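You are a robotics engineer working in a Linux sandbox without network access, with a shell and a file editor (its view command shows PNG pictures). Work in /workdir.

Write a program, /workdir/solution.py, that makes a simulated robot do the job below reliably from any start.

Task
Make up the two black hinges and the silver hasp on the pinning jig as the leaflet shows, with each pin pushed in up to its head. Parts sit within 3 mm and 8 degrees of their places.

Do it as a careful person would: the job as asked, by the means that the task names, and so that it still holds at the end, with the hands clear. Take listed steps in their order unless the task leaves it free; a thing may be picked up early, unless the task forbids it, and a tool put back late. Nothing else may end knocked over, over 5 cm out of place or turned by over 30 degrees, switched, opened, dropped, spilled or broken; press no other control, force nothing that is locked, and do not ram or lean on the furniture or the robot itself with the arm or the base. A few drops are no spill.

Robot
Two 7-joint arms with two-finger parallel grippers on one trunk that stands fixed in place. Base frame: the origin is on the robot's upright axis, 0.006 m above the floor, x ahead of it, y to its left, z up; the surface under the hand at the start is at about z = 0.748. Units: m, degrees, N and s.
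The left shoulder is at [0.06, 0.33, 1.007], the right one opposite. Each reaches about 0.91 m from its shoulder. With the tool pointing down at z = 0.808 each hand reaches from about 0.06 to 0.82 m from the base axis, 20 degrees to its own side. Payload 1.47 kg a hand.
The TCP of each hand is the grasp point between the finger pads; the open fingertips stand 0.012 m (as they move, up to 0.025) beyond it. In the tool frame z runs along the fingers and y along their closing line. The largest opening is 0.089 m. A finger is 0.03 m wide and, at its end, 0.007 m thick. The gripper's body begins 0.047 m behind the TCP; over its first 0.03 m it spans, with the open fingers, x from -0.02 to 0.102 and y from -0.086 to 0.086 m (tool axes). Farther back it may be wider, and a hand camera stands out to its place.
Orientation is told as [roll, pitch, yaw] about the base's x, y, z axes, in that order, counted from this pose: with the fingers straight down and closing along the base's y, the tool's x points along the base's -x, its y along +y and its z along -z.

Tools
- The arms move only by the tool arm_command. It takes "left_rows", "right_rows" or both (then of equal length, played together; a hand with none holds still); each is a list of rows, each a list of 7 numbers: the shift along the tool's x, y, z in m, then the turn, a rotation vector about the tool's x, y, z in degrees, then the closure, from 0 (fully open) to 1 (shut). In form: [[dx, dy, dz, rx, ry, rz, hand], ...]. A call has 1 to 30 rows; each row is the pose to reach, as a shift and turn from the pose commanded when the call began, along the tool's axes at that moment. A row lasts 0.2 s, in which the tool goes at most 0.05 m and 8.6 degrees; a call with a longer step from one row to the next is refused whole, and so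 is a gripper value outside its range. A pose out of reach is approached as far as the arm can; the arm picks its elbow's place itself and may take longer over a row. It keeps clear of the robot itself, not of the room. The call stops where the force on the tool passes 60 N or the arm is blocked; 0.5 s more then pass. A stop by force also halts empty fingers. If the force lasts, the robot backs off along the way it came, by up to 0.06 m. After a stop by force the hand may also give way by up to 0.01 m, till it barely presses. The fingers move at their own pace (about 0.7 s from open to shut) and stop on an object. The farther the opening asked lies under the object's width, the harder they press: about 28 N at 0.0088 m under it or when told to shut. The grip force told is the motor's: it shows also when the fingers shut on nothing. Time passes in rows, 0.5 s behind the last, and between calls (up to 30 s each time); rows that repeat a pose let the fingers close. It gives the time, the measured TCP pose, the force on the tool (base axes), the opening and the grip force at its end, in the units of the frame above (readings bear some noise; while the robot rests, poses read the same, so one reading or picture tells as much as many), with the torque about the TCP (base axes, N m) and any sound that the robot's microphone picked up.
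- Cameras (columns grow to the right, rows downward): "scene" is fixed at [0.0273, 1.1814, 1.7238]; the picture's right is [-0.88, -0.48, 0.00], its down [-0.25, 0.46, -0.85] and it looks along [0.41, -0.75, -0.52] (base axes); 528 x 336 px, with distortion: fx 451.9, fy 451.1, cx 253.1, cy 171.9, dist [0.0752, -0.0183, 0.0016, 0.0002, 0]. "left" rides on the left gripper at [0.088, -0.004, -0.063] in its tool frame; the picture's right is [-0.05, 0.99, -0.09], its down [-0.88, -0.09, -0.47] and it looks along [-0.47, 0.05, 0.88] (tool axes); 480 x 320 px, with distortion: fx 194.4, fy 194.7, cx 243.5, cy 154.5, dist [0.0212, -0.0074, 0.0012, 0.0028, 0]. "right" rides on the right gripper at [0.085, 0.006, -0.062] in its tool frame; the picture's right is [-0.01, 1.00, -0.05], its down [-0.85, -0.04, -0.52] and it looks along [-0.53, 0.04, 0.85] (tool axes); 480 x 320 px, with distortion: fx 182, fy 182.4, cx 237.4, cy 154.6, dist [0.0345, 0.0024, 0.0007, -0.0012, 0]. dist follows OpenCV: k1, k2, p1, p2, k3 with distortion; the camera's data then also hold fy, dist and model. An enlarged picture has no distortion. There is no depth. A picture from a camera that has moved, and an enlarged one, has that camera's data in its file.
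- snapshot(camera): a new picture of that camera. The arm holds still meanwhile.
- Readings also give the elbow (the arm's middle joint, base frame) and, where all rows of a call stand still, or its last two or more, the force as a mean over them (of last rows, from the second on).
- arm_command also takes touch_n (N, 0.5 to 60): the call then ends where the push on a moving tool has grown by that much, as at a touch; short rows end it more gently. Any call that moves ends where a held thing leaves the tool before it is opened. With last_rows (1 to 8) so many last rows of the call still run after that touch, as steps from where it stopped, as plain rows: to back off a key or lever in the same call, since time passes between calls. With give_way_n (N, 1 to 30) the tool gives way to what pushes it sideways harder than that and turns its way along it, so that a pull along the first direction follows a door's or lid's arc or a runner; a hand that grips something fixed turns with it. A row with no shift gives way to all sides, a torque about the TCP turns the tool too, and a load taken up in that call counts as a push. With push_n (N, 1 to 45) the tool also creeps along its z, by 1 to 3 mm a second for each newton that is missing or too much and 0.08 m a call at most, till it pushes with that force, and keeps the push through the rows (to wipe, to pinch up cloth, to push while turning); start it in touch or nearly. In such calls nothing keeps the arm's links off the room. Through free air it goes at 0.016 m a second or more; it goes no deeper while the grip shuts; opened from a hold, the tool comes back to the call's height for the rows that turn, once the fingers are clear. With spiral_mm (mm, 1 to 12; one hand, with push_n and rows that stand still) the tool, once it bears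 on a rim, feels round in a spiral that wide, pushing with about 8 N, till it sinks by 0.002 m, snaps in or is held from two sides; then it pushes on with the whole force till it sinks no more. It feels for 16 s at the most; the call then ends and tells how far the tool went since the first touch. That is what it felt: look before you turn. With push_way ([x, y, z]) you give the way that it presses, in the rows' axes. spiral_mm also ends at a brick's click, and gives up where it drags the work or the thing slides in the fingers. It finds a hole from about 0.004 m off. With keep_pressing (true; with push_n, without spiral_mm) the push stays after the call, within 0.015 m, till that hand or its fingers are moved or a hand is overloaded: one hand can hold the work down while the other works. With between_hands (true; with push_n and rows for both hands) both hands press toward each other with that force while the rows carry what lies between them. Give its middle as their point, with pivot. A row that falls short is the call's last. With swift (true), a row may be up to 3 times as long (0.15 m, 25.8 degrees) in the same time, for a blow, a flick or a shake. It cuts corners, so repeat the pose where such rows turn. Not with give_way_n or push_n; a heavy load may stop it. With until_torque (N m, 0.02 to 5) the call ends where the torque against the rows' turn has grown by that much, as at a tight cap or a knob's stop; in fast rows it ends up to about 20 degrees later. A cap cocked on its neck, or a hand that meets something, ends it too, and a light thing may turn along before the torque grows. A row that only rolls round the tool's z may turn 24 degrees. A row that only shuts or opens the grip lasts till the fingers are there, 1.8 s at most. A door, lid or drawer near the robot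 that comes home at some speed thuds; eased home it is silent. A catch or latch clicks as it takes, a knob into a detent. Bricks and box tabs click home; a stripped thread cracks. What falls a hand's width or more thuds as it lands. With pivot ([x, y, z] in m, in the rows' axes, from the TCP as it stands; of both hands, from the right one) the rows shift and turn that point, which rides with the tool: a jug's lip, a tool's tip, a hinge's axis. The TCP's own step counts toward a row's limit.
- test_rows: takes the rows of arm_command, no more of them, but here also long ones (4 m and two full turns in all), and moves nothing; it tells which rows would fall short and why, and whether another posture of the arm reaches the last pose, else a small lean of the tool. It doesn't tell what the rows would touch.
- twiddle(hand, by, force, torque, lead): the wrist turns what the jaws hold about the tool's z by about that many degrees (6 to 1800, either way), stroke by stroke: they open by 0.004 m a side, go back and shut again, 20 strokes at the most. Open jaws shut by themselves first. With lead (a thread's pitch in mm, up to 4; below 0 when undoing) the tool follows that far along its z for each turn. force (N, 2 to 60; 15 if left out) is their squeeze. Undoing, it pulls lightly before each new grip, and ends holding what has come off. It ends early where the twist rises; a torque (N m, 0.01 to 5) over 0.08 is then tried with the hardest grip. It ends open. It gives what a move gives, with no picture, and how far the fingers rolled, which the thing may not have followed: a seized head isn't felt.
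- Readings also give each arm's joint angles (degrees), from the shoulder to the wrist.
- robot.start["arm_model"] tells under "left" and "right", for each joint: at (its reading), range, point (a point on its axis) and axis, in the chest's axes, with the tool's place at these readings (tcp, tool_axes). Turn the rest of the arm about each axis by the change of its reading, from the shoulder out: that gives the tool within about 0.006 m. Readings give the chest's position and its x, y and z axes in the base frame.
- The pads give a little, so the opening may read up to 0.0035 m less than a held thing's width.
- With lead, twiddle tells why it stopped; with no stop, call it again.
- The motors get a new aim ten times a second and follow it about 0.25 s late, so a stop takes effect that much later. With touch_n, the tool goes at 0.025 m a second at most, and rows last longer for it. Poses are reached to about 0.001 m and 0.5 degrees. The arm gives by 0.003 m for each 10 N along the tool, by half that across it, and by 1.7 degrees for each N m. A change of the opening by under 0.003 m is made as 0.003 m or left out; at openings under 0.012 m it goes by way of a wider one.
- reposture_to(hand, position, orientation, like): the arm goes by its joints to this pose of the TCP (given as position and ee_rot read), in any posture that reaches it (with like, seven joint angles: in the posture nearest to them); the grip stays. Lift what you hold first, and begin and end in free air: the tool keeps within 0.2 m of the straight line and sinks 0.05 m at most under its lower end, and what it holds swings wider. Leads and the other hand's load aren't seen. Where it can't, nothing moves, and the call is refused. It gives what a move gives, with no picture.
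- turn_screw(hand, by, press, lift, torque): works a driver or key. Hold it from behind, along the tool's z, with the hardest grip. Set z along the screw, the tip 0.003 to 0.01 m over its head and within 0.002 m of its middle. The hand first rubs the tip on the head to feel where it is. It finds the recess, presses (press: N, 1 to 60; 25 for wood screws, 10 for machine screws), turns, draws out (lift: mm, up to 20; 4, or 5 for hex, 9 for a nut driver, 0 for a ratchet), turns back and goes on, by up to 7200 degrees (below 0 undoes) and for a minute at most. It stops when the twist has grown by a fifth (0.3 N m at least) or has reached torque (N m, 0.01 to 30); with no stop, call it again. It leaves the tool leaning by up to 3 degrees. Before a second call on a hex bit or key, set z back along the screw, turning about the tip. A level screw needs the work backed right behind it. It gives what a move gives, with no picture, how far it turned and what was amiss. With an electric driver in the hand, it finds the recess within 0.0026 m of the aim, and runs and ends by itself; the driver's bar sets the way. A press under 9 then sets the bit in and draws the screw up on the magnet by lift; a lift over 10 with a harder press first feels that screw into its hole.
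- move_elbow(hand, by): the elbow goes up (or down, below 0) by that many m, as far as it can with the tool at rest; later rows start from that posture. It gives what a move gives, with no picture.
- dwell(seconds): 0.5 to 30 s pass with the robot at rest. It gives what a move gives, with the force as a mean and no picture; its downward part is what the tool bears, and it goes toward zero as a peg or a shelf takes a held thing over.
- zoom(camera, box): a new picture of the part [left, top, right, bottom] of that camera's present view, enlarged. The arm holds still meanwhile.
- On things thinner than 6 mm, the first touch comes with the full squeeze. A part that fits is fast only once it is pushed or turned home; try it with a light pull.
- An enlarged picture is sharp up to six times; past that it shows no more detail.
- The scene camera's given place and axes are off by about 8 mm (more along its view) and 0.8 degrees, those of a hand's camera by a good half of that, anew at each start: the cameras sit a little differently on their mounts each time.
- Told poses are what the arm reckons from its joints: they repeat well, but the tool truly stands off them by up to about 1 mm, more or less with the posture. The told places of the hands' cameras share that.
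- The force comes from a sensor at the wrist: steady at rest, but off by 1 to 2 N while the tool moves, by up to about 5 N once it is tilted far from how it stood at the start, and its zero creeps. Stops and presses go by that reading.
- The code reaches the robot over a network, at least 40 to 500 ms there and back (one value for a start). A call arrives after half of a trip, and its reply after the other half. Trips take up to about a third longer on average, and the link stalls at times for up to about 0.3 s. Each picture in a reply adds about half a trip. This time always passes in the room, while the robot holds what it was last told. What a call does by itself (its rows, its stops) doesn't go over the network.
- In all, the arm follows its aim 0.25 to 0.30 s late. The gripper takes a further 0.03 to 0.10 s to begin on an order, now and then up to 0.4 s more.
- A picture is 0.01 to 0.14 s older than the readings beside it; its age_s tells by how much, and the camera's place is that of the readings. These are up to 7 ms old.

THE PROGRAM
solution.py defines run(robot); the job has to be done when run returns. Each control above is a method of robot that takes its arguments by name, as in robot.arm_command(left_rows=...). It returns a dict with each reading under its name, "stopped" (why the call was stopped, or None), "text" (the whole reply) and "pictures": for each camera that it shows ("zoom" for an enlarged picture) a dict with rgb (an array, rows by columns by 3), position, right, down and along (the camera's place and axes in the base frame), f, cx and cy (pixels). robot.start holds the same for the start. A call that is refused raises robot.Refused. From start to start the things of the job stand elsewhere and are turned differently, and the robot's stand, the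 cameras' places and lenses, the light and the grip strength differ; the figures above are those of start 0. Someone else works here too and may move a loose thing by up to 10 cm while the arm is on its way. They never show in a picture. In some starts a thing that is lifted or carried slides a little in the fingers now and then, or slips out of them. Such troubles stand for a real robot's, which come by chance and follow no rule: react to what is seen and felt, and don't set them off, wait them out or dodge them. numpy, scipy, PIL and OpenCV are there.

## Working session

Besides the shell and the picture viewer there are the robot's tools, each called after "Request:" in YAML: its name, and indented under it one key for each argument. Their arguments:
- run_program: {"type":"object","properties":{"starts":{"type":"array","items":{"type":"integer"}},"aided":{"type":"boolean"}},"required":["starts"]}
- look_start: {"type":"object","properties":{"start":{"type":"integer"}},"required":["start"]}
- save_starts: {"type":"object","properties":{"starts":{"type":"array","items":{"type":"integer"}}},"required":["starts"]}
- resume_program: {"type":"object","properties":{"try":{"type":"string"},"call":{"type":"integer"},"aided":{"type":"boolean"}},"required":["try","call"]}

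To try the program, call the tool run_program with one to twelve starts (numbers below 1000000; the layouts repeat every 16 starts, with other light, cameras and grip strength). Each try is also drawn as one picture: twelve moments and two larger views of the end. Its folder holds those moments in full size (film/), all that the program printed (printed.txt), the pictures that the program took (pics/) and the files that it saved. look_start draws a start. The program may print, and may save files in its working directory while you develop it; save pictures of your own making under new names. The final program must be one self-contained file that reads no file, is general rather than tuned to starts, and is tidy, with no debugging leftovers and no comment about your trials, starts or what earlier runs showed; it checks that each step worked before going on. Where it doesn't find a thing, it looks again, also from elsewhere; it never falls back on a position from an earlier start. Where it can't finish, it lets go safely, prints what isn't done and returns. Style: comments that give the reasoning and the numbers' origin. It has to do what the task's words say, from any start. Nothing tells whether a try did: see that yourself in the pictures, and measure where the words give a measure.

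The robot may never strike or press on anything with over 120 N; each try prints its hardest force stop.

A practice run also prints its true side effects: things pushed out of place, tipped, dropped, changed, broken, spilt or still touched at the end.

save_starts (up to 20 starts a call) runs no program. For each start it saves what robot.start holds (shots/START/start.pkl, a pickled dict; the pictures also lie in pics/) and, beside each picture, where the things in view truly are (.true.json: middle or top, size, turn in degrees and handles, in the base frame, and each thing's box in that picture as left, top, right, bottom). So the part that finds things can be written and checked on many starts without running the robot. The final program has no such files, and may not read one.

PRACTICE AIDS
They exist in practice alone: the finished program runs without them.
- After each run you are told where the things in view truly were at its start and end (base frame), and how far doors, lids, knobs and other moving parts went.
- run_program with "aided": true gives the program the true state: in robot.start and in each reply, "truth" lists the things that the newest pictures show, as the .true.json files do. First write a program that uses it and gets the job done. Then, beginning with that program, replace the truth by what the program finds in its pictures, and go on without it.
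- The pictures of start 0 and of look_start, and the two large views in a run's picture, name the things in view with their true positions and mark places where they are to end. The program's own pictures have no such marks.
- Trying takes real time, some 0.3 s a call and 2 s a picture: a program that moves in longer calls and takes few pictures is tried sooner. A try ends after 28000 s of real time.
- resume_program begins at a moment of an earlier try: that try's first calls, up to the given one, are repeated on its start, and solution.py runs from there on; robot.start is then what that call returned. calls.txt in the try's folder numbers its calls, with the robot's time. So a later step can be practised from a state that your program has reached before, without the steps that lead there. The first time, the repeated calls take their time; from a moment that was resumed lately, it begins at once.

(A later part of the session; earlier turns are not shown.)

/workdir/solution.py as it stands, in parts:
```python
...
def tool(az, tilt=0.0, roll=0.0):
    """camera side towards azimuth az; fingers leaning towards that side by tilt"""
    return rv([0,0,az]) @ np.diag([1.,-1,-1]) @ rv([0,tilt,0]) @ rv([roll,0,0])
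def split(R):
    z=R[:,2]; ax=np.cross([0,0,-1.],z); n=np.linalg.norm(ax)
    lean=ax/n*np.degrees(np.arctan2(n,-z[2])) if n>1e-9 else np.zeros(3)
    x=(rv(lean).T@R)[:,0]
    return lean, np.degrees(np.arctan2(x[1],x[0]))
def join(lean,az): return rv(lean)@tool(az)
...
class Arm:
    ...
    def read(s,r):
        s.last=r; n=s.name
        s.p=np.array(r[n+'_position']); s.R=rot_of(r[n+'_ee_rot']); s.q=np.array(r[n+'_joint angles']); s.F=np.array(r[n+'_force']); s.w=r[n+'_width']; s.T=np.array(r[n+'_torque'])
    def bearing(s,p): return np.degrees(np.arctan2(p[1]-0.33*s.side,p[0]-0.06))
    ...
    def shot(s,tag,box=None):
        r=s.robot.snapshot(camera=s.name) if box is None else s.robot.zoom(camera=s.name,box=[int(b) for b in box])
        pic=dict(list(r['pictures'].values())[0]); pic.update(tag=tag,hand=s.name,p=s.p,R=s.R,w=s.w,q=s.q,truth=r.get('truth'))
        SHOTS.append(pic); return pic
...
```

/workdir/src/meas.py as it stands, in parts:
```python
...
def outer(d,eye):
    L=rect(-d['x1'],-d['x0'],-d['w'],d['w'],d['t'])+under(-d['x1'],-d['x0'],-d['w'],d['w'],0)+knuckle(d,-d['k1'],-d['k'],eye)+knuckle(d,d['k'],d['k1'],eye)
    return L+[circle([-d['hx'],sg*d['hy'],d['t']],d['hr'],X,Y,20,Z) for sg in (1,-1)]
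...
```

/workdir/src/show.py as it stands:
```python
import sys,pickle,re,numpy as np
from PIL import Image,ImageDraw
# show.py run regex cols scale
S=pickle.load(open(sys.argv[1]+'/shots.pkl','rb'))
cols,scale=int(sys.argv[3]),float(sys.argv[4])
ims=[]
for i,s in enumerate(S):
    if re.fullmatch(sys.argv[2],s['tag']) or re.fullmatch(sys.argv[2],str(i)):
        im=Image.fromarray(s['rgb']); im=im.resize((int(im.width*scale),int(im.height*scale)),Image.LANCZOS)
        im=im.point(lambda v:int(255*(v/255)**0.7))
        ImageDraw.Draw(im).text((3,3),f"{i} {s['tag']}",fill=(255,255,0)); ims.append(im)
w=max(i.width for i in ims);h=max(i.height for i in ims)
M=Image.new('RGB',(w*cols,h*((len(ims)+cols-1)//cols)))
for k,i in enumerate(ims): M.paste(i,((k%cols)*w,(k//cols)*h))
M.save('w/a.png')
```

View /workdir/w/a.png

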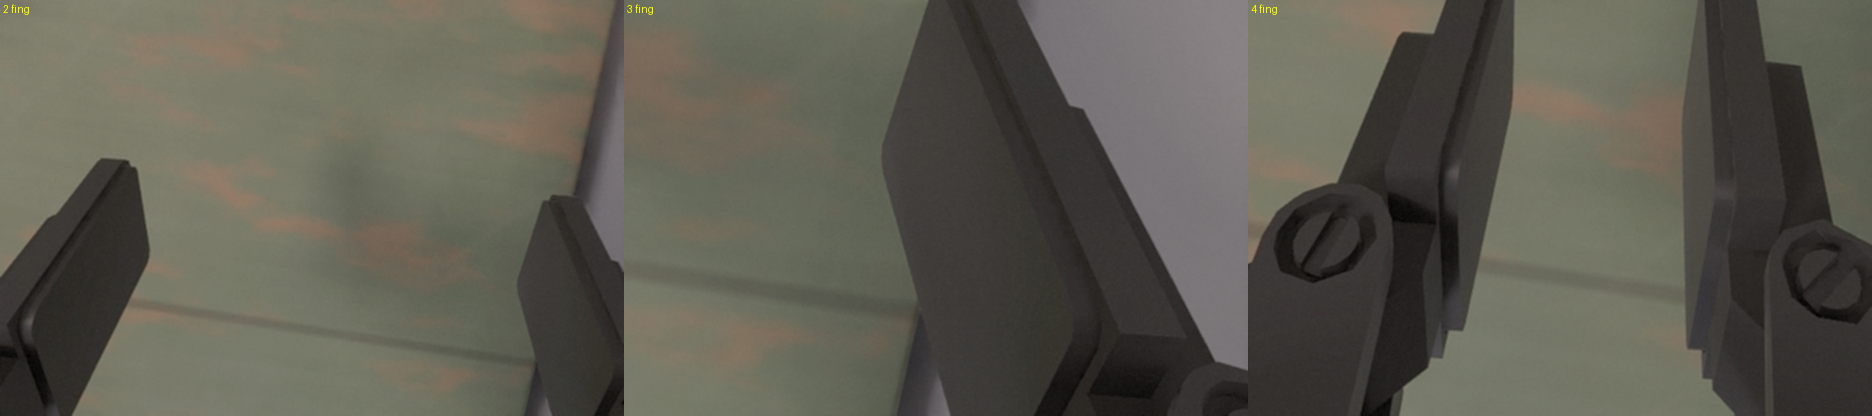

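```bash
cd /workdir
cat > src/p1_geo.py <<'EOF'
import itertools

import cv2
import numpy as np
from scipy.spatial.transform import Rotation

# ---------------------------------------------------------------------------------------------
# Geometry. Lengths are in mm, angles in degrees, poses are 4 x 4 matrices in the base frame.
# ---------------------------------------------------------------------------------------------

X, Y, Z = np.eye(3)


def unit(v):
    return v / np.maximum(np.linalg.norm(v, axis=-1, keepdims=True), 1e-12)


def wrap(angle):
    return (angle + 180.0) % 360.0 - 180.0


def bearing(v):
    return np.degrees(np.arctan2(v[1], v[0]))


def shift(v):
    pose = np.eye(4)
    pose[:3, 3] = v
    return pose


def turn(rotvec, about=(0.0, 0.0, 0.0)):
    """The pose change that turns by a rotation vector about a point."""
    pose = np.eye(4)
    pose[:3, :3] = Rotation.from_rotvec(np.asarray(rotvec, float), degrees=True).as_matrix()
    pose[:3, 3] = about - pose[:3, :3] @ about
    return pose


def turn_between(a, b):
    """The rotation vector (base axes) that takes the axes of pose a to those of pose b."""
    return Rotation.from_matrix(b[:3, :3] @ a[:3, :3].T).as_rotvec(degrees=True)


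def swing(a, b):
    """The shortest rotation vector that takes direction a to direction b."""
    axis = np.cross(a, b)
    return unit(axis) * np.degrees(np.arctan2(np.linalg.norm(axis), a @ b))


def apply(pose, points):
    return np.asarray(points, float) @ pose[:3, :3].T + pose[:3, 3]


def inverse(pose):
    return np.linalg.inv(pose)


def norm(v):
    return float(np.linalg.norm(v))


def spread(reach, step):
    """Evenly spaced values from -reach to reach, with 0 among them."""
    count = int(np.ceil(reach / step))
    return np.linspace(-reach, reach, 2 * count + 1)


EOF
cat > src/p2_shapes.py <<'EOF'
# ---------------------------------------------------------------------------------------------
# Shapes. The kit comes in different sizes, but all of it grows by one factor. Its measures are
# given for size 1, at which a leaf is 50 mm wide; they are the proportions that enlarged
# pictures of the parts show. The factor itself is measured on the jig at each start.
# ---------------------------------------------------------------------------------------------

SHEET = 2.4                       # thickness of all plates, and depth of the jig's pocket
KNUCKLE = 5.7                     # outer radius of a knuckle, and height of its axis
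LEAF_LENGTH, LEAF_HALF = 42.0, 25.0
HOLE_X, OUTER_HOLE_Y, INNER_HOLE_Y = 28.0, 16.0, 10.0
PEG_HEIGHT = 7.0
PITCH = 115.0                     # from one hinge axis to the next on the jig
SLOT_X = 70.0                     # from the hasp's axis to its slot, and so to the staple
LOOP_HALF, LOOP_TOP = 9.0, 26.4   # the staple's upright loop
PIN_LENGTH, HEAD_LENGTH, HEAD_RADIUS = 51.0, 14.0, 5.95


def rounded_box(x0, x1, y0, y1, radius):
    """An anticlockwise outline; radius is one value, or one for each corner from (x1, y1) on."""
    points = []
    corners = [(x1, y1, 1, 1), (x0, y1, -1, 1), (x0, y0, -1, -1), (x1, y0, 1, -1)]
    for i, ((x, y, sx, sy), r) in enumerate(zip(corners, np.broadcast_to(radius, 4))):
        angles = np.radians(90 * i + np.linspace(0, 90, 13))
        points.append(np.c_[x - sx * r + r * np.cos(angles), y - sy * r + r * np.sin(angles)])
    return np.vstack(points)


def ring(x, y, radius):
    return rounded_box(x - radius, x + radius, y - radius, y + radius, radius)


def along_outline(outline, spacing):
    """Evenly spaced points on a closed outline, with their tangents."""
    closed = np.vstack([outline, outline[:1]])
    run = np.r_[0, np.cumsum(np.linalg.norm(np.diff(closed, axis=0), axis=1) + 1e-9)]
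    count = max(12, int(run[-1] / spacing))
    marks = (np.arange(count) + 0.5) * run[-1] / count

    def at(s):
        return np.c_[np.interp(s, run, closed[:, 0]), np.interp(s, run, closed[:, 1])]

    return at(marks), unit(at(marks + 0.2) - at(marks - 0.2))


class Plate:
    """A convex outline with holes, between two heights of its own frame."""

    def __init__(self, outline, low, high, holes=(), frame=np.eye(4), hides=True, spacing=1.2):
        loops = [along_outline(outline, spacing)] + [along_outline(h[::-1], 1.0) for h in holes]
        self.points, self.tangents = (np.vstack(part) for part in zip(*loops))
        self.low, self.high, self.frame, self.hides = low, high, frame, hides
        self.hull = apply(frame, [[*p, z] for p in outline[::2] for z in (low, high)])

    def edges(self, eye, blur, dark):
        """Points and tangents of the edges seen from eye.

        A wall that is seen has two edges. Where they lie closer than blur, they merge into the
        stronger one: the outer one for a dark part, the rim of the face for a bright one.
        """
        eye = apply(inverse(self.frame), eye)
        near, far = (self.high, self.low) if eye[2] > self.low else (self.low, self.high)
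        flat = np.zeros(len(self.points))
        rim, foot = np.c_[self.points, flat + near], np.c_[self.points, flat + far]
        tangents = np.c_[self.tangents, flat]
        wall = (np.cross(tangents, Z) * unit(eye - rim)).sum(1) * (self.high - self.low)
        merged = (wall > 0) & (wall < blur)
        use_rim = ~(merged & dark)
        use_foot = (wall >= blur) | (merged & dark)
        return (apply(self.frame, np.vstack([rim[use_rim], foot[use_foot]])),
                np.vstack([tangents[use_rim], tangents[use_foot]]) @ self.frame[:3, :3].T)


class Turned:
    """A convex solid of revolution about the z of its own frame; profile lists (z, radius)."""

    hides = True

    def __init__(self, profile, frame, bright_end=False):
        self.profile, self.frame, self.bright_end = np.array(profile, float), frame, bright_end
        angles = np.radians(np.arange(0, 360, 20))
        self.hull = apply(frame, [[r * np.cos(a), r * np.sin(a), z]
                                  for z, r in profile for a in angles])

    def edges(self, eye, blur, dark):
        """Points and tangents of the outline seen from eye, and the rim of a bright end."""
        eye = apply(inverse(self.frame), eye)
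        steps = unit(np.diff(self.profile, axis=0))
        faces = np.vstack([[-1, 0], np.c_[-steps[:, 1], steps[:, 0]], [1, 0]])
        points, tangents = [], []
        for i, (z, r) in enumerate(self.profile):
            angles = np.linspace(0, 2 * np.pi, max(12, int(6 * r)), endpoint=False)
            radial = np.c_[np.cos(angles), np.sin(angles), 0 * angles]
            circle = r * radial + z * Z
            before, after = (((f[0] * Z + f[1] * radial) * (eye - circle)).sum(1) > 0
                             for f in faces[i:i + 2])
            keep = before != after
            if self.bright_end and i == len(steps):
                keep |= after
            points.append(circle[keep])
            tangents.append(np.cross(Z, radial)[keep])
        for (z0, r0), (z1, r1) in zip(self.profile, self.profile[1:]):
            cosine = (r0 + (r1 - r0) / (z1 - z0) * (eye[2] - z0)) / max(norm(eye[:2]), 1e-6)
            count = int((z1 - z0) / 1.0)
            if abs(cosine) < 1 and count:
                for angle in np.arctan2(eye[1], eye[0]) + np.arccos(cosine) * np.array([1, -1]):
                    radial = np.array([np.cos(angle), np.sin(angle), 0])
                    a, b = r0 * radial + z0 * Z, r1 * radial + z1 * Z
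                    points.append(a + np.outer((np.arange(count) + 0.5) / count, b - a))
                    tangents.append(np.tile(unit(b - a), (count, 1)))
        return apply(self.frame, np.vstack(points)), np.vstack(tangents) @ self.frame[:3, :3].T


class Block:
    """A box that hides what lies behind it, but whose own edges aren't used."""

    hides = True

    def __init__(self, xs, ys, zs):
        self.hull = np.array(list(itertools.product(xs, ys, zs)), float)

    def edges(self, eye, blur, dark):
        return np.zeros((0, 3)), np.zeros((0, 3))


class Shape:
    def __init__(self, name, colour, pieces):
        self.name, self.colour, self.pieces = name, colour, pieces
        self.hull = np.vstack([piece.hull for piece in pieces])
        self.middle = (self.hull.min(0) + self.hull.max(0)) / 2


class Body:
    """A shape with a pose and a size; support is the share of its edges that a picture showed."""

    def __init__(self, shape, pose, size=1.0, support=0.0):
        self.shape, self.pose, self.size, self.support = shape, pose, size, support

    def at(self, points):
        return apply(self.pose, self.size * np.asarray(points, float))

    def local(self, points):
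        return apply(inverse(self.pose), points) / self.size

    def moved(self, change):
        return Body(self.shape, change @ self.pose, self.size, self.support)

    @property
    def middle(self):
        return self.at(self.shape.middle)

    @property
    def corners(self):
        return self.at(self.shape.hull)


# Every part's axes are those of the jig once the part is in its place: x along the jig towards
# the pocket, y the way the pins go in, z up. A leaf's origin lies under the middle of its
# hinge axis, the staple's under its middle, a pin's on its axis where the head begins.
ALONG_Y = turn([-90, 0, 0])
UPRIGHT = turn([90, 0, 0])


def leaf_shape(name, colour, side, length, half_width, hole_y, knuckles, slots=()):
    x0, x1 = sorted([6.3 * side, length * side])
    holes = [ring(HOLE_X * side, y, 2.9) for y in (-hole_y, hole_y)] + list(slots)
    pieces = [Plate(rounded_box(x0, x1, -half_width, half_width, 2.0), 0.0, SHEET, holes)]
    for y0, y1 in knuckles:
        profile = [(y0, KNUCKLE - 0.5), (y0 + 0.5, KNUCKLE), (y1 - 0.5, KNUCKLE),
                   (y1, KNUCKLE - 0.5)]
        pieces.append(Turned(profile, shift([0, 0, KNUCKLE]) @ ALONG_Y))
        pieces.append(Block([2.0 * side, 8.0 * side], [y0 + 0.5, y1 - 0.5], [0.0, SHEET]))
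    return Shape(name, colour, pieces)


END_KNUCKLES, MIDDLE_KNUCKLE = [(-LEAF_HALF, -11.2), (11.2, LEAF_HALF)], [(-10.3, 10.3)]
OUTER = leaf_shape("outer hinge leaf", "black", -1, LEAF_LENGTH, LEAF_HALF, OUTER_HOLE_Y,
                   END_KNUCKLES)
HASP = leaf_shape("outer hasp leaf", "silver", -1, LEAF_LENGTH, LEAF_HALF, OUTER_HOLE_Y,
                  END_KNUCKLES)
INNER = leaf_shape("inner hinge leaf", "black", 1, LEAF_LENGTH, LEAF_HALF, INNER_HOLE_Y,
                   MIDDLE_KNUCKLE)
STRAP = leaf_shape("hasp strap", "silver", 1, 94.0, 17.0, INNER_HOLE_Y, MIDDLE_KNUCKLE,
                   [rounded_box(SLOT_X - 10.2, SLOT_X + 10.2, -2.4, 2.4, 0.0)])
STAPLE = Shape("staple", "silver", [
    Plate(rounded_box(-14, 14, -19, 19, 3.0), 0.0, SHEET, [ring(0, y, 2.1) for y in (-12, 12)],
          hides=False),
    Plate(rounded_box(-LOOP_HALF, LOOP_HALF, SHEET, LOOP_TOP, [LOOP_HALF, LOOP_HALF, 0, 0]),
          -1.5, 1.5, [ring(0, LOOP_TOP - LOOP_HALF, 4.3)], UPRIGHT)])
PIN = Shape("pin", "brass", [
    Turned([(-HEAD_LENGTH, 3.95), (-11.75, HEAD_RADIUS), (-0.5, HEAD_RADIUS), (0, 5.5)], ALONG_Y),
    Turned([(0, 2.45), (47.7, 2.45), (PIN_LENGTH, 1.0)], ALONG_Y)])

# The jig's origin lies on its top, under the middle hinge. Its near side is flush with the
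# leaves, so that the pins' heads hang free.
JIG_X, JIG_Y = (-170.0, 225.0), (-LEAF_HALF, 40.0)
PEG_PLACES = [(joint * PITCH + x, side * y) for joint in (-1, 0, 1) for side in (-1, 1)
              for x, y in ((-HOLE_X, OUTER_HOLE_Y), (HOLE_X, INNER_HOLE_Y))]
JIG = Shape("jig", "wood", [
    Plate(rounded_box(*JIG_X, *JIG_Y, 0.0), 0.0, 0.0,
          [rounded_box(PITCH + SLOT_X - 14.55, PITCH + SLOT_X + 14.55, -19.55, 19.55, 0.0)],
          hides=False, spacing=3.0),
    *[Turned([(0, 2.6), (2.6, 2.6), (5.0, 2.15), (PEG_HEIGHT, 1.15)], shift([x, y, 0]), True)
      for x, y in PEG_PLACES]])

# The fingers, in the tool frame.
FULL_OPENING = 88.9
PAD_HALF, FINGER_THICKNESS = 15.0, 7.0


def fingertip_reach(opening):
    """How far the tips stand beyond the TCP: they swing on links 55 mm long, from the 12 mm of
    the open hand to 25 mm at the most, as the robot's description has it."""
    return np.sqrt(55.0 ** 2 - (opening / 2 - 9.0) ** 2) - 30.0


FINGER = dict(a=15.0, tip=0.0, gap=0.0, b=16.0, tip2=1.0, th=6.0, r=3.0, r1=2.0, x=0.0)


def finger_shape(opening):
    d = FINGER
    tip, pieces = fingertip_reach(opening), []
    for side in (-1, 1):
        def span(a, b):
            return sorted([side * (opening / 2 + a), side * (opening / 2 + b)])

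        pieces.append(Plate(rounded_box(d['x']-d['a'], d['x']+d['a'], tip - 37, tip + d['tip'], d['r1']), *span(d['gap'], 2.0), frame=UPRIGHT, spacing=0.8))
        pieces.append(Plate(rounded_box(d['x']-d['b'], d['x']+d['b'], tip - 38, tip + d['tip2'], d['r']), *span(2.0, d['th']), frame=UPRIGHT, spacing=0.8))
        pieces.append(Block([-9, 9], span(5.0, 11.5), [tip - 45, tip - 9]))
        pieces.append(Block([-17, 17], span(-0.5, 22.0), [tip - 62, tip - 35]))
    return Shape("fingers", "black", pieces)


EOF
cat > src/p3_vision.py <<'EOF'
# ---------------------------------------------------------------------------------------------
# Measuring with pictures: a body's edges are projected, and its pose is changed until they lie
# on the edges that the picture shows.
# ---------------------------------------------------------------------------------------------

DIRECTIONS = 24   # edge normals are sorted into steps of 15 degrees


class Picture:
    """An enlarged (and so undistorted) picture of a hand's camera."""

    def __init__(self, data, tool, mount, opening):
        self.rgb = data["rgb"].astype(np.float32)
        self.f, self.centre = float(data["f"]), np.array([data["cx"], data["cy"]], float)
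        self.limit = np.array(self.rgb.shape[1::-1]) - 1
        self.tool, self.camera = tool, tool @ mount
        self.fingers = Body(finger_shape(opening), tool)
        self.cache = {}

    @property
    def eye(self):
        return self.camera[:3, 3]

    def project(self, points):
        seen = (points - self.eye) @ self.camera[:3, :3]
        return self.f * seen[..., :2] / np.maximum(seen[..., 2:], 1.0) + self.centre

    def pixel_size(self, point):
        return max((point - self.eye) @ self.camera[:3, 2], 20.0) / self.f

    def holds(self, pixels, margin=3):
        return ((pixels >= margin) & (pixels <= self.limit - margin)).all(-1)

    def covered(self, pixels, corners, margin):
        """Which pixels lie in the picture of the convex solid with these corners."""
        hull = cv2.convexHull(self.project(corners).astype(np.float32))[:, 0].astype(float)
        sides = unit(np.roll(hull, -1, axis=0) - hull)
        outward = np.vstack([np.c_[sides[:, 1], -sides[:, 0]], np.eye(2), -np.eye(2)])
        return (pixels @ outward.T < (hull @ outward.T).max(0) + margin).all(-1)

    def contrast(self, colour):
        """The channels in which things of this colour stand out, in units of their grain.

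        Brass is hardly brighter than wood and carries streaks of light, but nothing else is so
        poor in blue. For all else, brightness and both colour differences are used.
        """
        key = colour == "brass"
        if key not in self.cache:
            r, g, b = cv2.split(cv2.GaussianBlur(self.rgb, (0, 0), 0.9 if key else 0.7))
            if key:
                channels = (600 * (g - b) / (r + g + b + 40))[..., None]
            else:
                channels = np.dstack([(r + g + b) / 3, r - g, (r + g) / 2 - b])
                channels *= 100 / max(np.median(channels[..., 0]), 30.0)
            grain = np.median(np.linalg.norm(np.diff(channels, axis=1), axis=2))
            self.cache[key] = np.ascontiguousarray(channels / max(grain, 1.0), np.float32)
        return self.cache[key]

    def edge_maps(self, colour, blur):
        """For each direction of the normal, how much each pixel looks like such an edge."""
        key = (colour == "brass", round(blur, 1))
        if key not in self.cache:
            self.cache[key] = edge_maps(self.contrast(colour), key[1])
        return self.cache[key]


def edge_maps(channels, blur):
    smooth = cv2.GaussianBlur(channels, (0, 0), blur).reshape(channels.shape)
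    gy, gx = np.gradient(smooth * np.float32(np.hypot(blur, 1.0)), axis=(0, 1))
    xx, xy, yy = (gx * gx).sum(2), (gx * gy).sum(2), (gy * gy).sum(2)
    energy = xx + yy + 1e-6
    strength = energy / (energy + 16.0)   # an edge of four times the grain counts half
    maps = []
    for angle in np.arange(DIRECTIONS) * 2 * np.pi / DIRECTIONS:
        c, s = float(np.cos(angle)), float(np.sin(angle))
        agreement = np.maximum(2 * (c * c * xx + 2 * c * s * xy + s * s * yy) / energy - 1, 0)
        maps.append(strength * agreement ** 2)
    return np.array(maps, np.float32)


def direction_index(normals):
    angles = np.arctan2(normals[..., 1], normals[..., 0])
    return np.round(angles * DIRECTIONS / (2 * np.pi)).astype(int) % DIRECTIONS


def visible_edges(body, picture, others=()):
    """The body's edge points that nothing hides: (points, pixels, normals in the picture)."""
    pixel = picture.pixel_size(body.middle)
    eye, dark = body.local(picture.eye), body.shape.colour == "black"
    found = [piece.edges(eye, 3 * pixel / body.size, dark) for piece in body.shape.pieces]
    owner = np.concatenate([np.full(len(p), i) for i, (p, _) in enumerate(found)])
    points, tangents = (np.vstack(part) for part in zip(*found))
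    pixels = picture.project(body.at(points))
    run = picture.project(body.at(points + 0.1 * tangents)) - pixels
    keep = picture.holds(pixels)
    for i, piece in enumerate(body.shape.pieces):
        if piece.hides:
            keep &= (owner == i) | ~picture.covered(pixels, body.at(piece.hull), 0.5)
    if body.shape.name != "fingers":
        others = [picture.fingers, *others]
    for other in others:
        for piece in other.shape.pieces:
            keep &= ~picture.covered(pixels, other.at(piece.hull), 2.0 + 0.5 / pixel)
    return body.at(points[keep]), pixels[keep], unit(np.c_[run[keep, 1], -run[keep, 0]])


def nearest_edges(picture, colour, pixels, normals, reach):
    """For each pixel, the way along its normal to the likeliest edge, and that edge's weight."""
    channels = picture.contrast(colour)
    way = np.arange(-reach - 1.0, reach + 1.01, 0.25)
    profile = 0.0
    for aside in (-1.5, 0.0, 1.5):
        start = pixels + aside * np.c_[normals[:, 1], -normals[:, 0]]
        grid = (start[:, None] + way[None, :, None] * normals[:, None]).astype(np.float32)
        values = cv2.remap(channels, grid, None, cv2.INTER_CUBIC, borderMode=cv2.BORDER_REPLICATE)
        profile = profile + values.reshape(len(pixels), len(way), -1) / 3
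    slope, way = np.linalg.norm(profile[:, 4:] - profile[:, :-4], axis=2), way[3:-3]
    before, here, after = slope[:, :-2], slope[:, 1:-1], slope[:, 2:]
    strength = ((here >= after) & (here > before)) * here ** 2 / (here ** 2 + 9.0)
    best = (np.arange(len(pixels)), (strength * np.exp(-0.5 * (way / reach) ** 2)).argmax(1))
    bend = np.minimum(before[best] - 2 * here[best] + after[best], -1e-6)
    between = np.clip(0.125 * (before[best] - after[best]) / bend, -0.125, 0.125)
    return way[best[1]] + between, strength[best]


def best_of(body, picture, changes, step, others=()):
    """The body under that one of the pose changes with which its edges match the picture best."""
    points, _, normals = visible_edges(body, picture, others)
    if len(points) < 10:
        return body
    every = max(1, len(points) // 150)
    points, normals = points[::every], normals[::every]
    blur = float(np.clip(0.5 * step / picture.pixel_size(body.middle), 0.6, 3.0))
    maps = picture.edge_maps(body.shape.colour, blur)
    changes = np.asarray(changes)
    tried = points @ changes[:, :3, :3].transpose(0, 2, 1) + changes[:, None, :3, 3]
    pixels = np.clip(np.round(picture.project(tried)).astype(int), 0, picture.limit)
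    scores = maps[direction_index(normals), pixels[..., 1], pixels[..., 0]].mean(1)
    return body.moved(changes[scores.argmax()])


def combined(turns, *shifts):
    """All pose changes that are made up of one of the turns and one shift out of each list."""
    sums = np.zeros((1, 3))
    for options in shifts:
        sums = (sums[:, None] + np.asarray(options)[None]).reshape(-1, 3)
    changes = np.repeat(np.asarray(turns)[:, None], len(sums), axis=1)
    changes[..., :3, 3] += sums
    return changes.reshape(-1, 4, 4)


def search_level(body, picture, reach, yaw, height=0.0, others=()):
    """Tries the body at other places, headings and heights (along the line of sight)."""
    step = max(1.0, picture.pixel_size(body.middle))
    sight = body.middle - picture.eye
    lever = np.linalg.norm(body.corners - body.middle, axis=1).max()
    turns = [turn(a * Z, body.middle) for a in spread(yaw, np.degrees(1.3 * step / lever))]
    changes = combined(turns, np.outer(spread(reach, step), X), np.outer(spread(reach, step), Y),
                       np.outer(spread(height, step * norm(sight) / lever), sight / sight[2]))
    return best_of(body, picture, changes, step, others)


def edge_equations(body, picture, others, reach):
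    """Each edge point's miss (pixels) and weight, and how the miss changes with the body's shift
    (mm), its turn about its middle (degrees) and its growth (a fraction)."""
    points, pixels, normals = visible_edges(body, picture, others)
    if not len(points):
        return np.zeros(0), np.zeros(0), np.zeros((0, 7))
    miss, weight = nearest_edges(picture, body.shape.colour, pixels, normals, reach)
    axes = picture.camera[:3, :3]
    depth = (points - picture.eye) @ axes[:, 2]
    pull = np.c_[picture.f * normals, -((pixels - picture.centre) * normals).sum(1)]
    pull = pull @ axes.T / depth[:, None]
    lever = points - body.middle
    return miss, weight, np.c_[pull, np.radians(np.cross(lever, pull)), (lever * pull).sum(1)]


def fit(body, pictures, others=(), height=10.0, tilt=0.0, grow=0.0, reach=5.0):
    """The body fitted to the pictures' edges, which are sought up to reach pixels away.

    height (mm), tilt (degrees) and grow (a fraction) tell how unsure the given body is in these
    respects; 0 keeps them as they are.
    """
    doubt = np.maximum([10.0, 10.0, height, tilt, tilt, 10.0, grow], 1e-6)
    total, support = np.zeros(7), 0.0
    for now in np.r_[np.geomspace(reach, 1.5, 7), 1.5]:
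        found = [edge_equations(body, picture, others, now) for picture in pictures]
        miss, weight, slopes = (np.concatenate(part) for part in zip(*found))
        if len(miss) < 20:
            return Body(body.shape, body.pose, body.size, 0.0)
        support = float(np.mean((np.abs(miss) < 0.9) & (weight > 0.3)))
        step = np.zeros(7)
        for _ in range(3):   # misses beyond a third of the reach count less and less
            trust = weight / (1 + ((miss - slopes @ step) / (now / 3)) ** 2) ** 2
            step = np.linalg.solve(slopes.T @ (slopes * trust[:, None]) + np.diag(doubt ** -2),
                                   slopes.T @ (miss * trust) - total / doubt ** 2)
        total += step
        middle = body.middle
        body = Body(body.shape, turn(step[3:6]) @ body.pose, body.size * (1 + step[6]))
        body = body.moved(shift(middle + step[:3] - body.middle))
    body.support = support
    return body


EOF
cat > src/p5_arm.py <<'EOF'
# ---------------------------------------------------------------------------------------------
# The arms.
# ---------------------------------------------------------------------------------------------

# From the arm's model: the wrist lies 247 mm behind the TCP and 76 mm beside the tool's axis,
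# and can be 649 mm from the shoulder at the most.
WRIST_BACK, WRIST_ASIDE, ARM_LENGTH = 247.0, 76.0, 649.0
ROW_MM, ROW_DEGREES, MOST_ROWS = 40.0, 8.0, 30   # a little under the limits of arm_command


class Trouble(Exception):
    """A step didn't work; it may be tried again."""


def hand_pose(heading, lean, place=(0.0, 0.0, 0.0)):
    """The tool with its camera towards the heading and its fingers leaning that way."""
    return shift(place) @ turn(heading * Z) @ turn(180 * X) @ turn(lean * Y)


def lean_and_heading(pose):
    lean = swing(-Z, pose[:3, 2])
    return lean, bearing((turn(-lean) @ pose)[:3, 0])


def angles_of(pose):
    """Roll, pitch and yaw as the robot tells them."""
    return Rotation.from_matrix((pose @ turn(180 * Y))[:3, :3]).as_euler("xyz", degrees=True)


class Arm:
    def __init__(self, robot, name):
        self.robot, self.name, self.side = robot, name, 1 if name == "left" else -1
        start = robot.start
        self.shoulder = 1000 * np.add(start["chest position"], start["arm_model"][name]["point"][0])
        self.read(start)
        self.asked = self.opening
        self.lens = start["pictures"][name]
        camera = shift(1000 * np.asarray(self.lens["position"]))
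        axes = np.column_stack([self.lens[key] for key in ("right", "down", "along")])
        camera[:3, :3] = Rotation.from_matrix(axes).as_matrix()
        self.mount = inverse(self.pose) @ camera

    def read(self, reply):
        def reading(what):
            return np.asarray(reply[f"{self.name}_{what}"], float)

        rotvec = Rotation.from_euler("xyz", reading("ee_rot"), degrees=True).as_rotvec(degrees=True)
        self.pose = shift(1000 * reading("position")) @ turn(rotvec) @ turn(180 * Y)
        self.force, self.joints = reading("force"), reading("joint angles")
        self.opening, self.elbow = 1000 * float(reading("width")), 1000 * reading("elbow")
        self.stopped = reply["stopped"]

    @property
    def place(self):
        return self.pose[:3, 3]

    def slack(self, pose):
        """How easily the pose is reached: the least of the arm's spare length, its distance from
        being folded up, and twice the last joint's spare degrees. Below 0 it isn't."""
        axis = pose[:3, 2]
        out = pose[:3, 3] - WRIST_BACK * axis - self.shoulder
        aside = unit(out - (out @ axis) * axis)
        stretch = norm(out - WRIST_ASIDE * aside)
        roll = norm(swing(aside, pose[:3, 0]))
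        return min(ARM_LENGTH - 8 - stretch, stretch - 170, 2 * (165 - roll))

    def play(self, poses, opening=None, **options):
        """Goes through the poses, one to a row. Tells why it was stopped, if it was."""
        if opening is not None:
            self.asked = opening
        closure = float(np.clip(1 - self.asked / FULL_OPENING, 0, 1))
        for first in range(0, len(poses), MOST_ROWS):
            steps = [inverse(self.pose) @ pose for pose in poses[first:first + MOST_ROWS]]
            rows = [[*(step[:3, 3] / 1000).tolist(), *turn_between(np.eye(4), step).tolist(),
                     closure] for step in steps]
            self.read(self.robot.arm_command(**{f"{self.name}_rows": rows}, **options))
            if self.stopped:
                break
        return self.stopped

    def path(self, goals, pace=ROW_MM):
        """Straight ways through the goals. The heading goes round on the side that the last
        joint allows: the camera never points back at the shoulder."""
        poses, start = [], self.pose
        lean, heading = lean_and_heading(start)
        free = bearing(self.place - self.shoulder) + self.side * self.joints[6]
        heading = free + wrap(heading - free)
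        for goal in goals:
            new_lean, new_heading = lean_and_heading(goal)
            swivel = wrap(new_heading - heading)
            if abs(swivel) > 20:
                outward = bearing(goal[:3, 3] - self.shoulder)
                swivel = outward + wrap(new_heading - outward) - heading
            way = goal[:3, 3] - start[:3, 3]
            degrees = abs(swivel) + norm(new_lean - lean)
            count = max(1, int(np.ceil(max(norm(way) / pace, degrees / ROW_DEGREES))))
            for part in np.arange(1, count + 1) / count:
                poses.append(shift(start[:3, 3] + part * way)
                             @ turn(lean + part * (new_lean - lean))
                             @ hand_pose(heading + part * swivel, 0.0))
            start, lean, heading = goal, new_lean, heading + swivel
        return poses

    def go(self, *goals, opening=None, pace=ROW_MM):
        """Moves through free air."""
        stopped = self.play(self.path(goals, pace), opening)
        if stopped:
            raise Trouble(f"the {self.name} arm was stopped: {stopped}")
        if norm(self.place - goals[-1][:3, 3]) > 8 or norm(turn_between(self.pose, goals[-1])) > 4:
            raise Trouble(f"the {self.name} arm fell short")

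    def set_opening(self, opening):
        self.play([self.pose] * 2, opening)

    def reposture(self, pose):
        """Goes to a pose in free air with the elbow on top and the wrist untwisted."""
        outward = bearing(pose[:3, 3] - self.shoulder)
        roll = self.side * wrap(lean_and_heading(pose)[1] - outward)
        like = [float(-self.side * outward), 0.0, 0.0, 115.0, 0.0, 50.0, float(roll)]
        self.read(self.robot.reposture_to(hand=self.name, position=(pose[:3, 3] / 1000).tolist(),
                                          orientation=angles_of(pose).tolist(), like=like))

    def viewpoint(self, point, heading, lean, distance):
        """The pose from which the camera has the point a little above its picture's middle,
        where the fingers don't hide it."""
        pose = hand_pose(heading, lean)
        return shift(point - apply(pose @ self.mount, distance * unit(np.array([0, -0.2, 1])))) @ pose

    def photograph(self, points):
        """An enlarged picture that just holds the points."""
        seen = apply(inverse(self.pose @ self.mount), points)
        pixels = self.lens["f"] * seen[:, :2] / np.maximum(seen[:, 2:], 10.0)
        whole = np.array(self.lens["rgb"].shape[1::-1], float)
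        pixels = np.clip(pixels + [self.lens["cx"], self.lens["cy"]], 0, whole)
        half = whole / 2 * np.clip((np.ptp(pixels, axis=0) / whole).max(), 1 / 6, 1)
        middle = np.clip((pixels.min(0) + pixels.max(0)) / 2, half, whole - half)
        box = [int(round(v)) for v in (*(middle - half), *(middle + half))]
        data = self.robot.zoom(camera=self.name, box=box)["pictures"]["zoom"]
        return Picture(data, self.pose, self.mount, self.opening)


def around(points, margin):
    """The points, moved out by the margin to all four sides."""
    sides = margin * np.array([X, -X, Y, -Y])
    return (np.reshape(points, (-1, 1, 3)) + sides).reshape(-1, 3)


EOF
cat > src/dbg.py <<'EOF'
# ---- development hooks (not part of the final program) ----
import pickle, sys, time, traceback
np.set_printoptions(suppress=True, linewidth=200, precision=2)
_LOG = open('log.txt', 'w'); _SHOTS = []; _STATE = dict(calls=0, truth=None, data=None, t=0)
def log(*a):
    print(f"[{_STATE['calls']} {_STATE['t']:.0f}s]", *a, file=_LOG); _LOG.flush()
class _Spy:
    def __init__(s, robot): s._r = robot; s.start = robot.start; s.Refused = robot.Refused
    def __getattr__(s, name):
        f = getattr(s._r, name)
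        def call(**kw):
            r = f(**kw); _STATE['calls'] += 1; _STATE['t'] = r.get('t', _STATE['t']); _STATE['reply'] = r
            if name in ('zoom', 'snapshot'): _STATE['truth'] = r.get('truth'); _STATE['data'] = list(r['pictures'].values())[0]
            elif 'chest axes' in r['text']:
                extra = [l for l in r['text'].split('chest axes')[1].split('\n')[1:] if l and 'changed by as much' not in l and 'so far' not in l]
                if extra: log('   TEXT', ' | '.join(extra)[:300])
            return r
        return call
_photo = Arm.photograph
def _photograph(self, points, tag=None):
    pic = _photo(self, points); pic.index = len(_SHOTS)
    _SHOTS.append(dict(_STATE['data'], tag=tag or sys._getframe(1).f_code.co_name, hand=self.name, tool=self.pose, mount=self.mount, opening=self.opening, q=self.joints, truth=_STATE['truth'], call=_STATE['calls'], fits=[]))
    return pic
Arm.photograph = _photograph
def dump(): pickle.dump(_SHOTS, open('shots.pkl', 'wb'))
EOF
cat > src/collect.py <<'EOF'
def run(robot):
    robot=_Spy(robot)
    arms=[Arm(robot,'left'),Arm(robot,'right')]
    h=min(a.place[2] for a in arms)
    T={}
    try:
        for a in arms: a.reposture(hand_pose(0,20,[420,360*a.side,h]))
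        for a in arms:
            for (x,y),w in zip([(420,360),(420,120),(650,120),(650,360)],[12,30,88.9,60]):
                a.go(hand_pose(0,20,[x,y*a.side,h]),opening=w)
                c=a.pose@a.mount
                a.photograph(apply(c,[[-78,-75,100],[78,27,100]]),'survey')
                for t in _STATE['truth']: T[(t['name'],tuple(t['centre']))]=t
                if w>20:
                    tip=fingertip_reach(a.opening)
                    a.photograph(apply(a.pose,list(itertools.product([-18,20],[-w/2-10,w/2+10],[tip-28,tip+6]))),'fingers')
            a.go(hand_pose(0,20,[420,360*a.side,h]))
        T=list(T.values())
        for a in arms:
            mine=[t for t in T if t['name'] in ('outer hinge leaf','inner hinge leaf')]
            t=min(mine,key=lambda t:norm(np.array(t['centre'][:2])-[0.58,0.25*a.side])); P=1000*np.array(t['centre']); b=bearing(P-a.shoulder)
            for az,ln,d in [(0,25,260),(0,25,165),(75,20,165),(-75,20,165),(0,42,175)]:
                p=a.viewpoint(P,b+az,ln,d)
                if a.slack(p)<0: continue
                try: a.go(p,opening=70)
                except Trouble as e: log(e)
                a.photograph(around(P,45),'cal'); _SHOTS[-1]['thing']=t; log(a.name,az,ln,a.joints,a.elbow,a.slack(p))
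            a.reposture(hand_pose(0,20,[480,300*a.side,h-60]))
            seen=set()
            for t in T:
                P=1000*np.array(t['centre'])
                if t['name'] in ('outer hasp leaf','slotted hasp strap','trunk staple','long hinge pin') and P[1]*a.side>0 and t['name'] not in seen:
                    seen.add(t['name'])
                    try: a.go(a.viewpoint(P,bearing(P-a.shoulder),25,175))
                    except Trouble as e: log(e)
                    a.photograph(around(P,55),'part'); _SHOTS[-1]['thing']=t; log(a.name,t['name'],a.joints,a.elbow)
            a.reposture(hand_pose(0,20,[420,360*a.side,h]))
    except Exception: log(traceback.format_exc())
    dump()
EOF
cat src/p1_geo.py src/p2_shapes.py src/p3_vision.py src/p5_arm.py src/dbg.py src/collect.py > solution.py; cd w; python3 -c "
import runpy; runpy.run_path('../solution.py')"
```

```text
(no output)
```

Request:
run_program:
  starts: [16]
  aided: true

```text
start 16: the program ran to its end; ended at 89 s after 60 calls; force stops 0; side effects: none; picture: runs/006_start16/film.png
truly, at the start (base frame, m): outer hinge leaf middle [0.67, 0.193, 0.776], turned -136.0 degrees; inner hinge leaf middle [0.617, -0.156, 0.775], turned -155.0 degrees; long hinge pin middle [0.655, 0.038, 0.773], turned -97.0 degrees; outer hinge leaf middle [0.608, 0.134, 0.776], turned -136.0 degrees; inner hinge leaf middle [0.606, -0.257, 0.775], turned -95.0 degrees; long hinge pin middle [0.65, 0.002, 0.773], turned -97.0 degrees; outer hasp leaf middle [0.731, 0.253, 0.776], turned -136.0 degrees; slotted hasp strap middle [0.596, -0.377, 0.775], turned -95.0 degrees; long hinge pin middle [0.646, -0.035, 0.773], turned -97.0 degrees; trunk staple middle [0.71, -0.199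, 0.762], turned -113.0 degrees; inner leaf board middle [0.604, -0.283, 0.758], turned -95.0 degrees
truly, at the end (base frame, m): outer hinge leaf middle [0.67, 0.193, 0.776], turned -136.0 degrees; inner hinge leaf middle [0.617, -0.156, 0.775], turned -155.0 degrees; long hinge pin middle [0.655, 0.038, 0.773], turned -97.0 degrees; outer hinge leaf middle [0.608, 0.134, 0.776], turned -136.0 degrees; inner hinge leaf middle [0.606, -0.257, 0.775], turned -95.0 degrees; long hinge pin middle [0.65, 0.002, 0.773], turned -97.0 degrees; outer hasp leaf middle [0.731, 0.253, 0.776], turned -136.0 degrees; slotted hasp strap middle [0.596, -0.377, 0.775], turned -95.0 degrees; long hinge pin middle [0.646, -0.035, 0.773], turned -97.0 degrees; trunk staple middle [0.71, -0.199, 0.762], turned -113.0 degrees; inner leaf board middle [0.604, -0.283, 0.758], turned -95.0 degrees; outer leaf board middle [0.671, 0.195, 0.759], turned -136.0 degrees
```

```bash
cd /workdir; cut -c1-200 runs/006_start16/log.txt; python3 src/show.py runs/006_start16 '.*' 6 0.65
```

```text
[28 33s] left 0 25 [-21.5   4.1  33.6 127.3  -3.7  24.5   1.9] [ 131.1  327.  1295.9] 228.93407241553996
[30 34s] left 0 25 [-12.2  17.3  22.3 129.1 -24.9  10.7  18.6] [ 195.   339.  1272.1] 217.6117887017711
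[32 38s] left 75 20 [ 20.7  33.3   4.4  92.4 -27.3  56.5 102.8] [ 250.1  253.9 1222.9] 110.32007751958099
[34 44s] left -75 20 [-36.   45.8  49.   90.8 -16.1  54.8 -76.4] [ 273.   434.9 1187. ] 105.19473813862294
[36 48s] left 0 42 [  2.4  18.7  11.8 144.3   8.  -25.   -8.9] [ 201.8  313.1 1267.9] 150.23622624139222
[39 54s] left long hinge pin [ 15.2  20.7   9.9 121.2 -10.8  13.8   7.6] [ 204.  281. 1263.]
[41 56s] left outer hasp leaf [  1.2  21.9   5.  118.6  -4.9  14.7   3. ] [ 217.8  322.1 1259. ]
[44 61s] right 0 25 [-21.1  -9.9  28.6 140.6  11.7  23.4  -9.4] [  64.1 -305.  1304. ] 168.20101512316853
[46 62s] right 0 25 [-21.8   5.8  27.  144.2 -15.4   5.9  11.9] [ 140.  -336.  1294.1] 148.96962474371685
[48 66s] right 75 20 [-52.   31.4  52.7 112.5  -6.6  45.8 -82.3] [ 204.1 -445.8 1240. ] 156.51761768456558
[50 71s] right -75 20 [  7.   21.4  14.  110.9 -32.3  52.3 108.6] [ 212.  -298.  1261.1] 156.53013756512595
[52 75s] right 0 42 [ -31.     8.9   35.3  135.  -166.2    4.1  160.1] [ 151.  -348.8 1289.9] 80.4473775629234
[55 81s] right slotted hasp strap [  1.2   1.2  -6.1 146.8   1.5   7.3  -1.5] [ 118.  -333.9 1299.1]
[57 83s] right long hinge pin [ 19.2  20.    7.  121.5  -8.1  13.6   6.2] [ 199.1 -275.  1263.9]
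[59 86s] right trunk staple [  8.2  21.9   3.  120.5  -4.   12.5   3. ] [ 215.9 -305.  1258.9]
```

View /workdir/w/a.png

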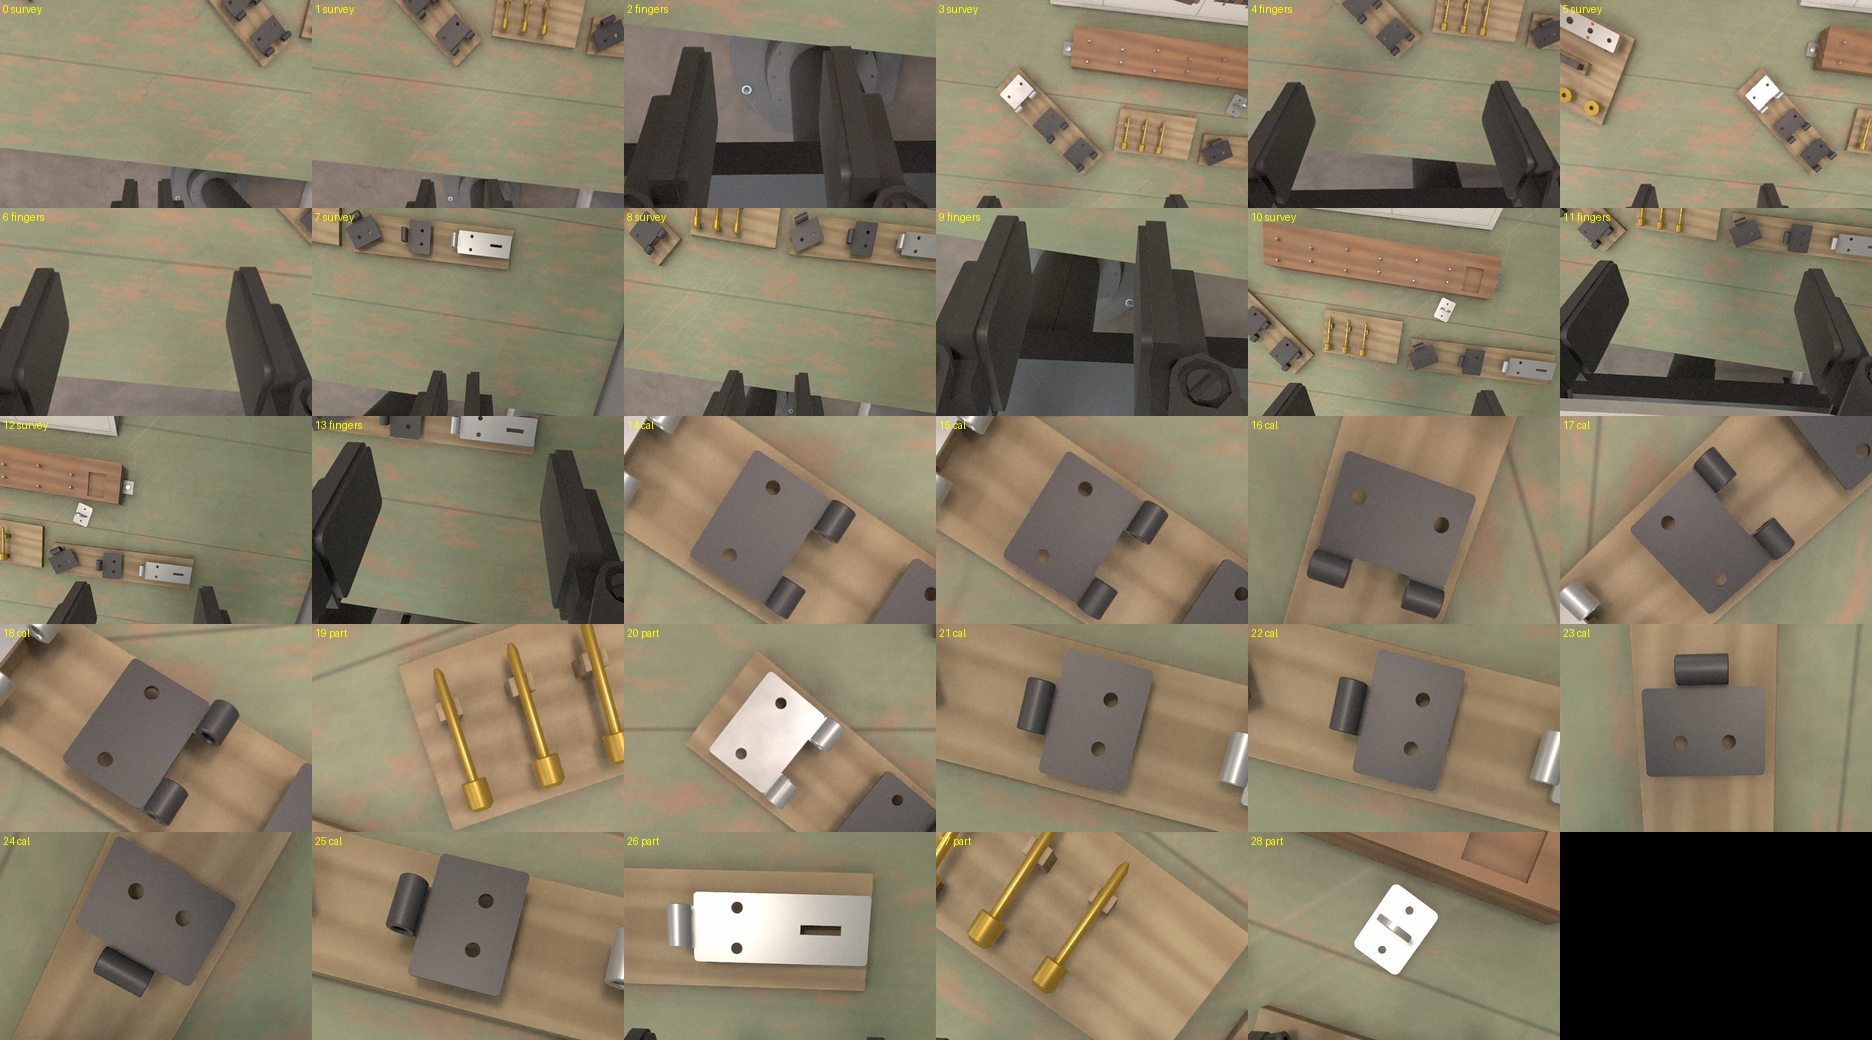

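```bash
cd /workdir; python3 - <<'EOF'
s=open('src/collect.py').read()
a=s.index("            for (x,y),w in zip"); b=s.index("        T=list(T.values())")
s=s[:a]+'''            for x,y in [(490,360),(490,120),(665,120),(665,360)]:
                a.go(hand_pose(0,20,[x,y*a.side,h]),opening=14)
                c=a.pose@a.mount
                a.photograph(apply(c,[[-78,-75,100],[78,27,100]]),'survey')
                for t in _STATE['truth']: T[(t['name'],tuple(t['centre']))]=t
            a.go(hand_pose(0,30,[560,300*a.side,h-110]))
            for w in (20,55,88.9):
                a.set_opening(w); tip=fingertip_reach(a.opening)
                a.photograph(apply(a.pose,list(itertools.product([-18,20],[-w/2-10,w/2+10],[tip-28,tip+6]))),'fingers')
            a.go(hand_pose(0,20,[420,360*a.side,h]))
'''+s[b:]
s=s.replace("(0,42,175)","(0,5,175)")
open('src/collect.py','w').write(s)
EOF
cat src/p1_geo.py src/p2_shapes.py src/p3_vision.py src/p5_arm.py src/dbg.py src/collect.py > solution.py
```

```text
(no output)
```

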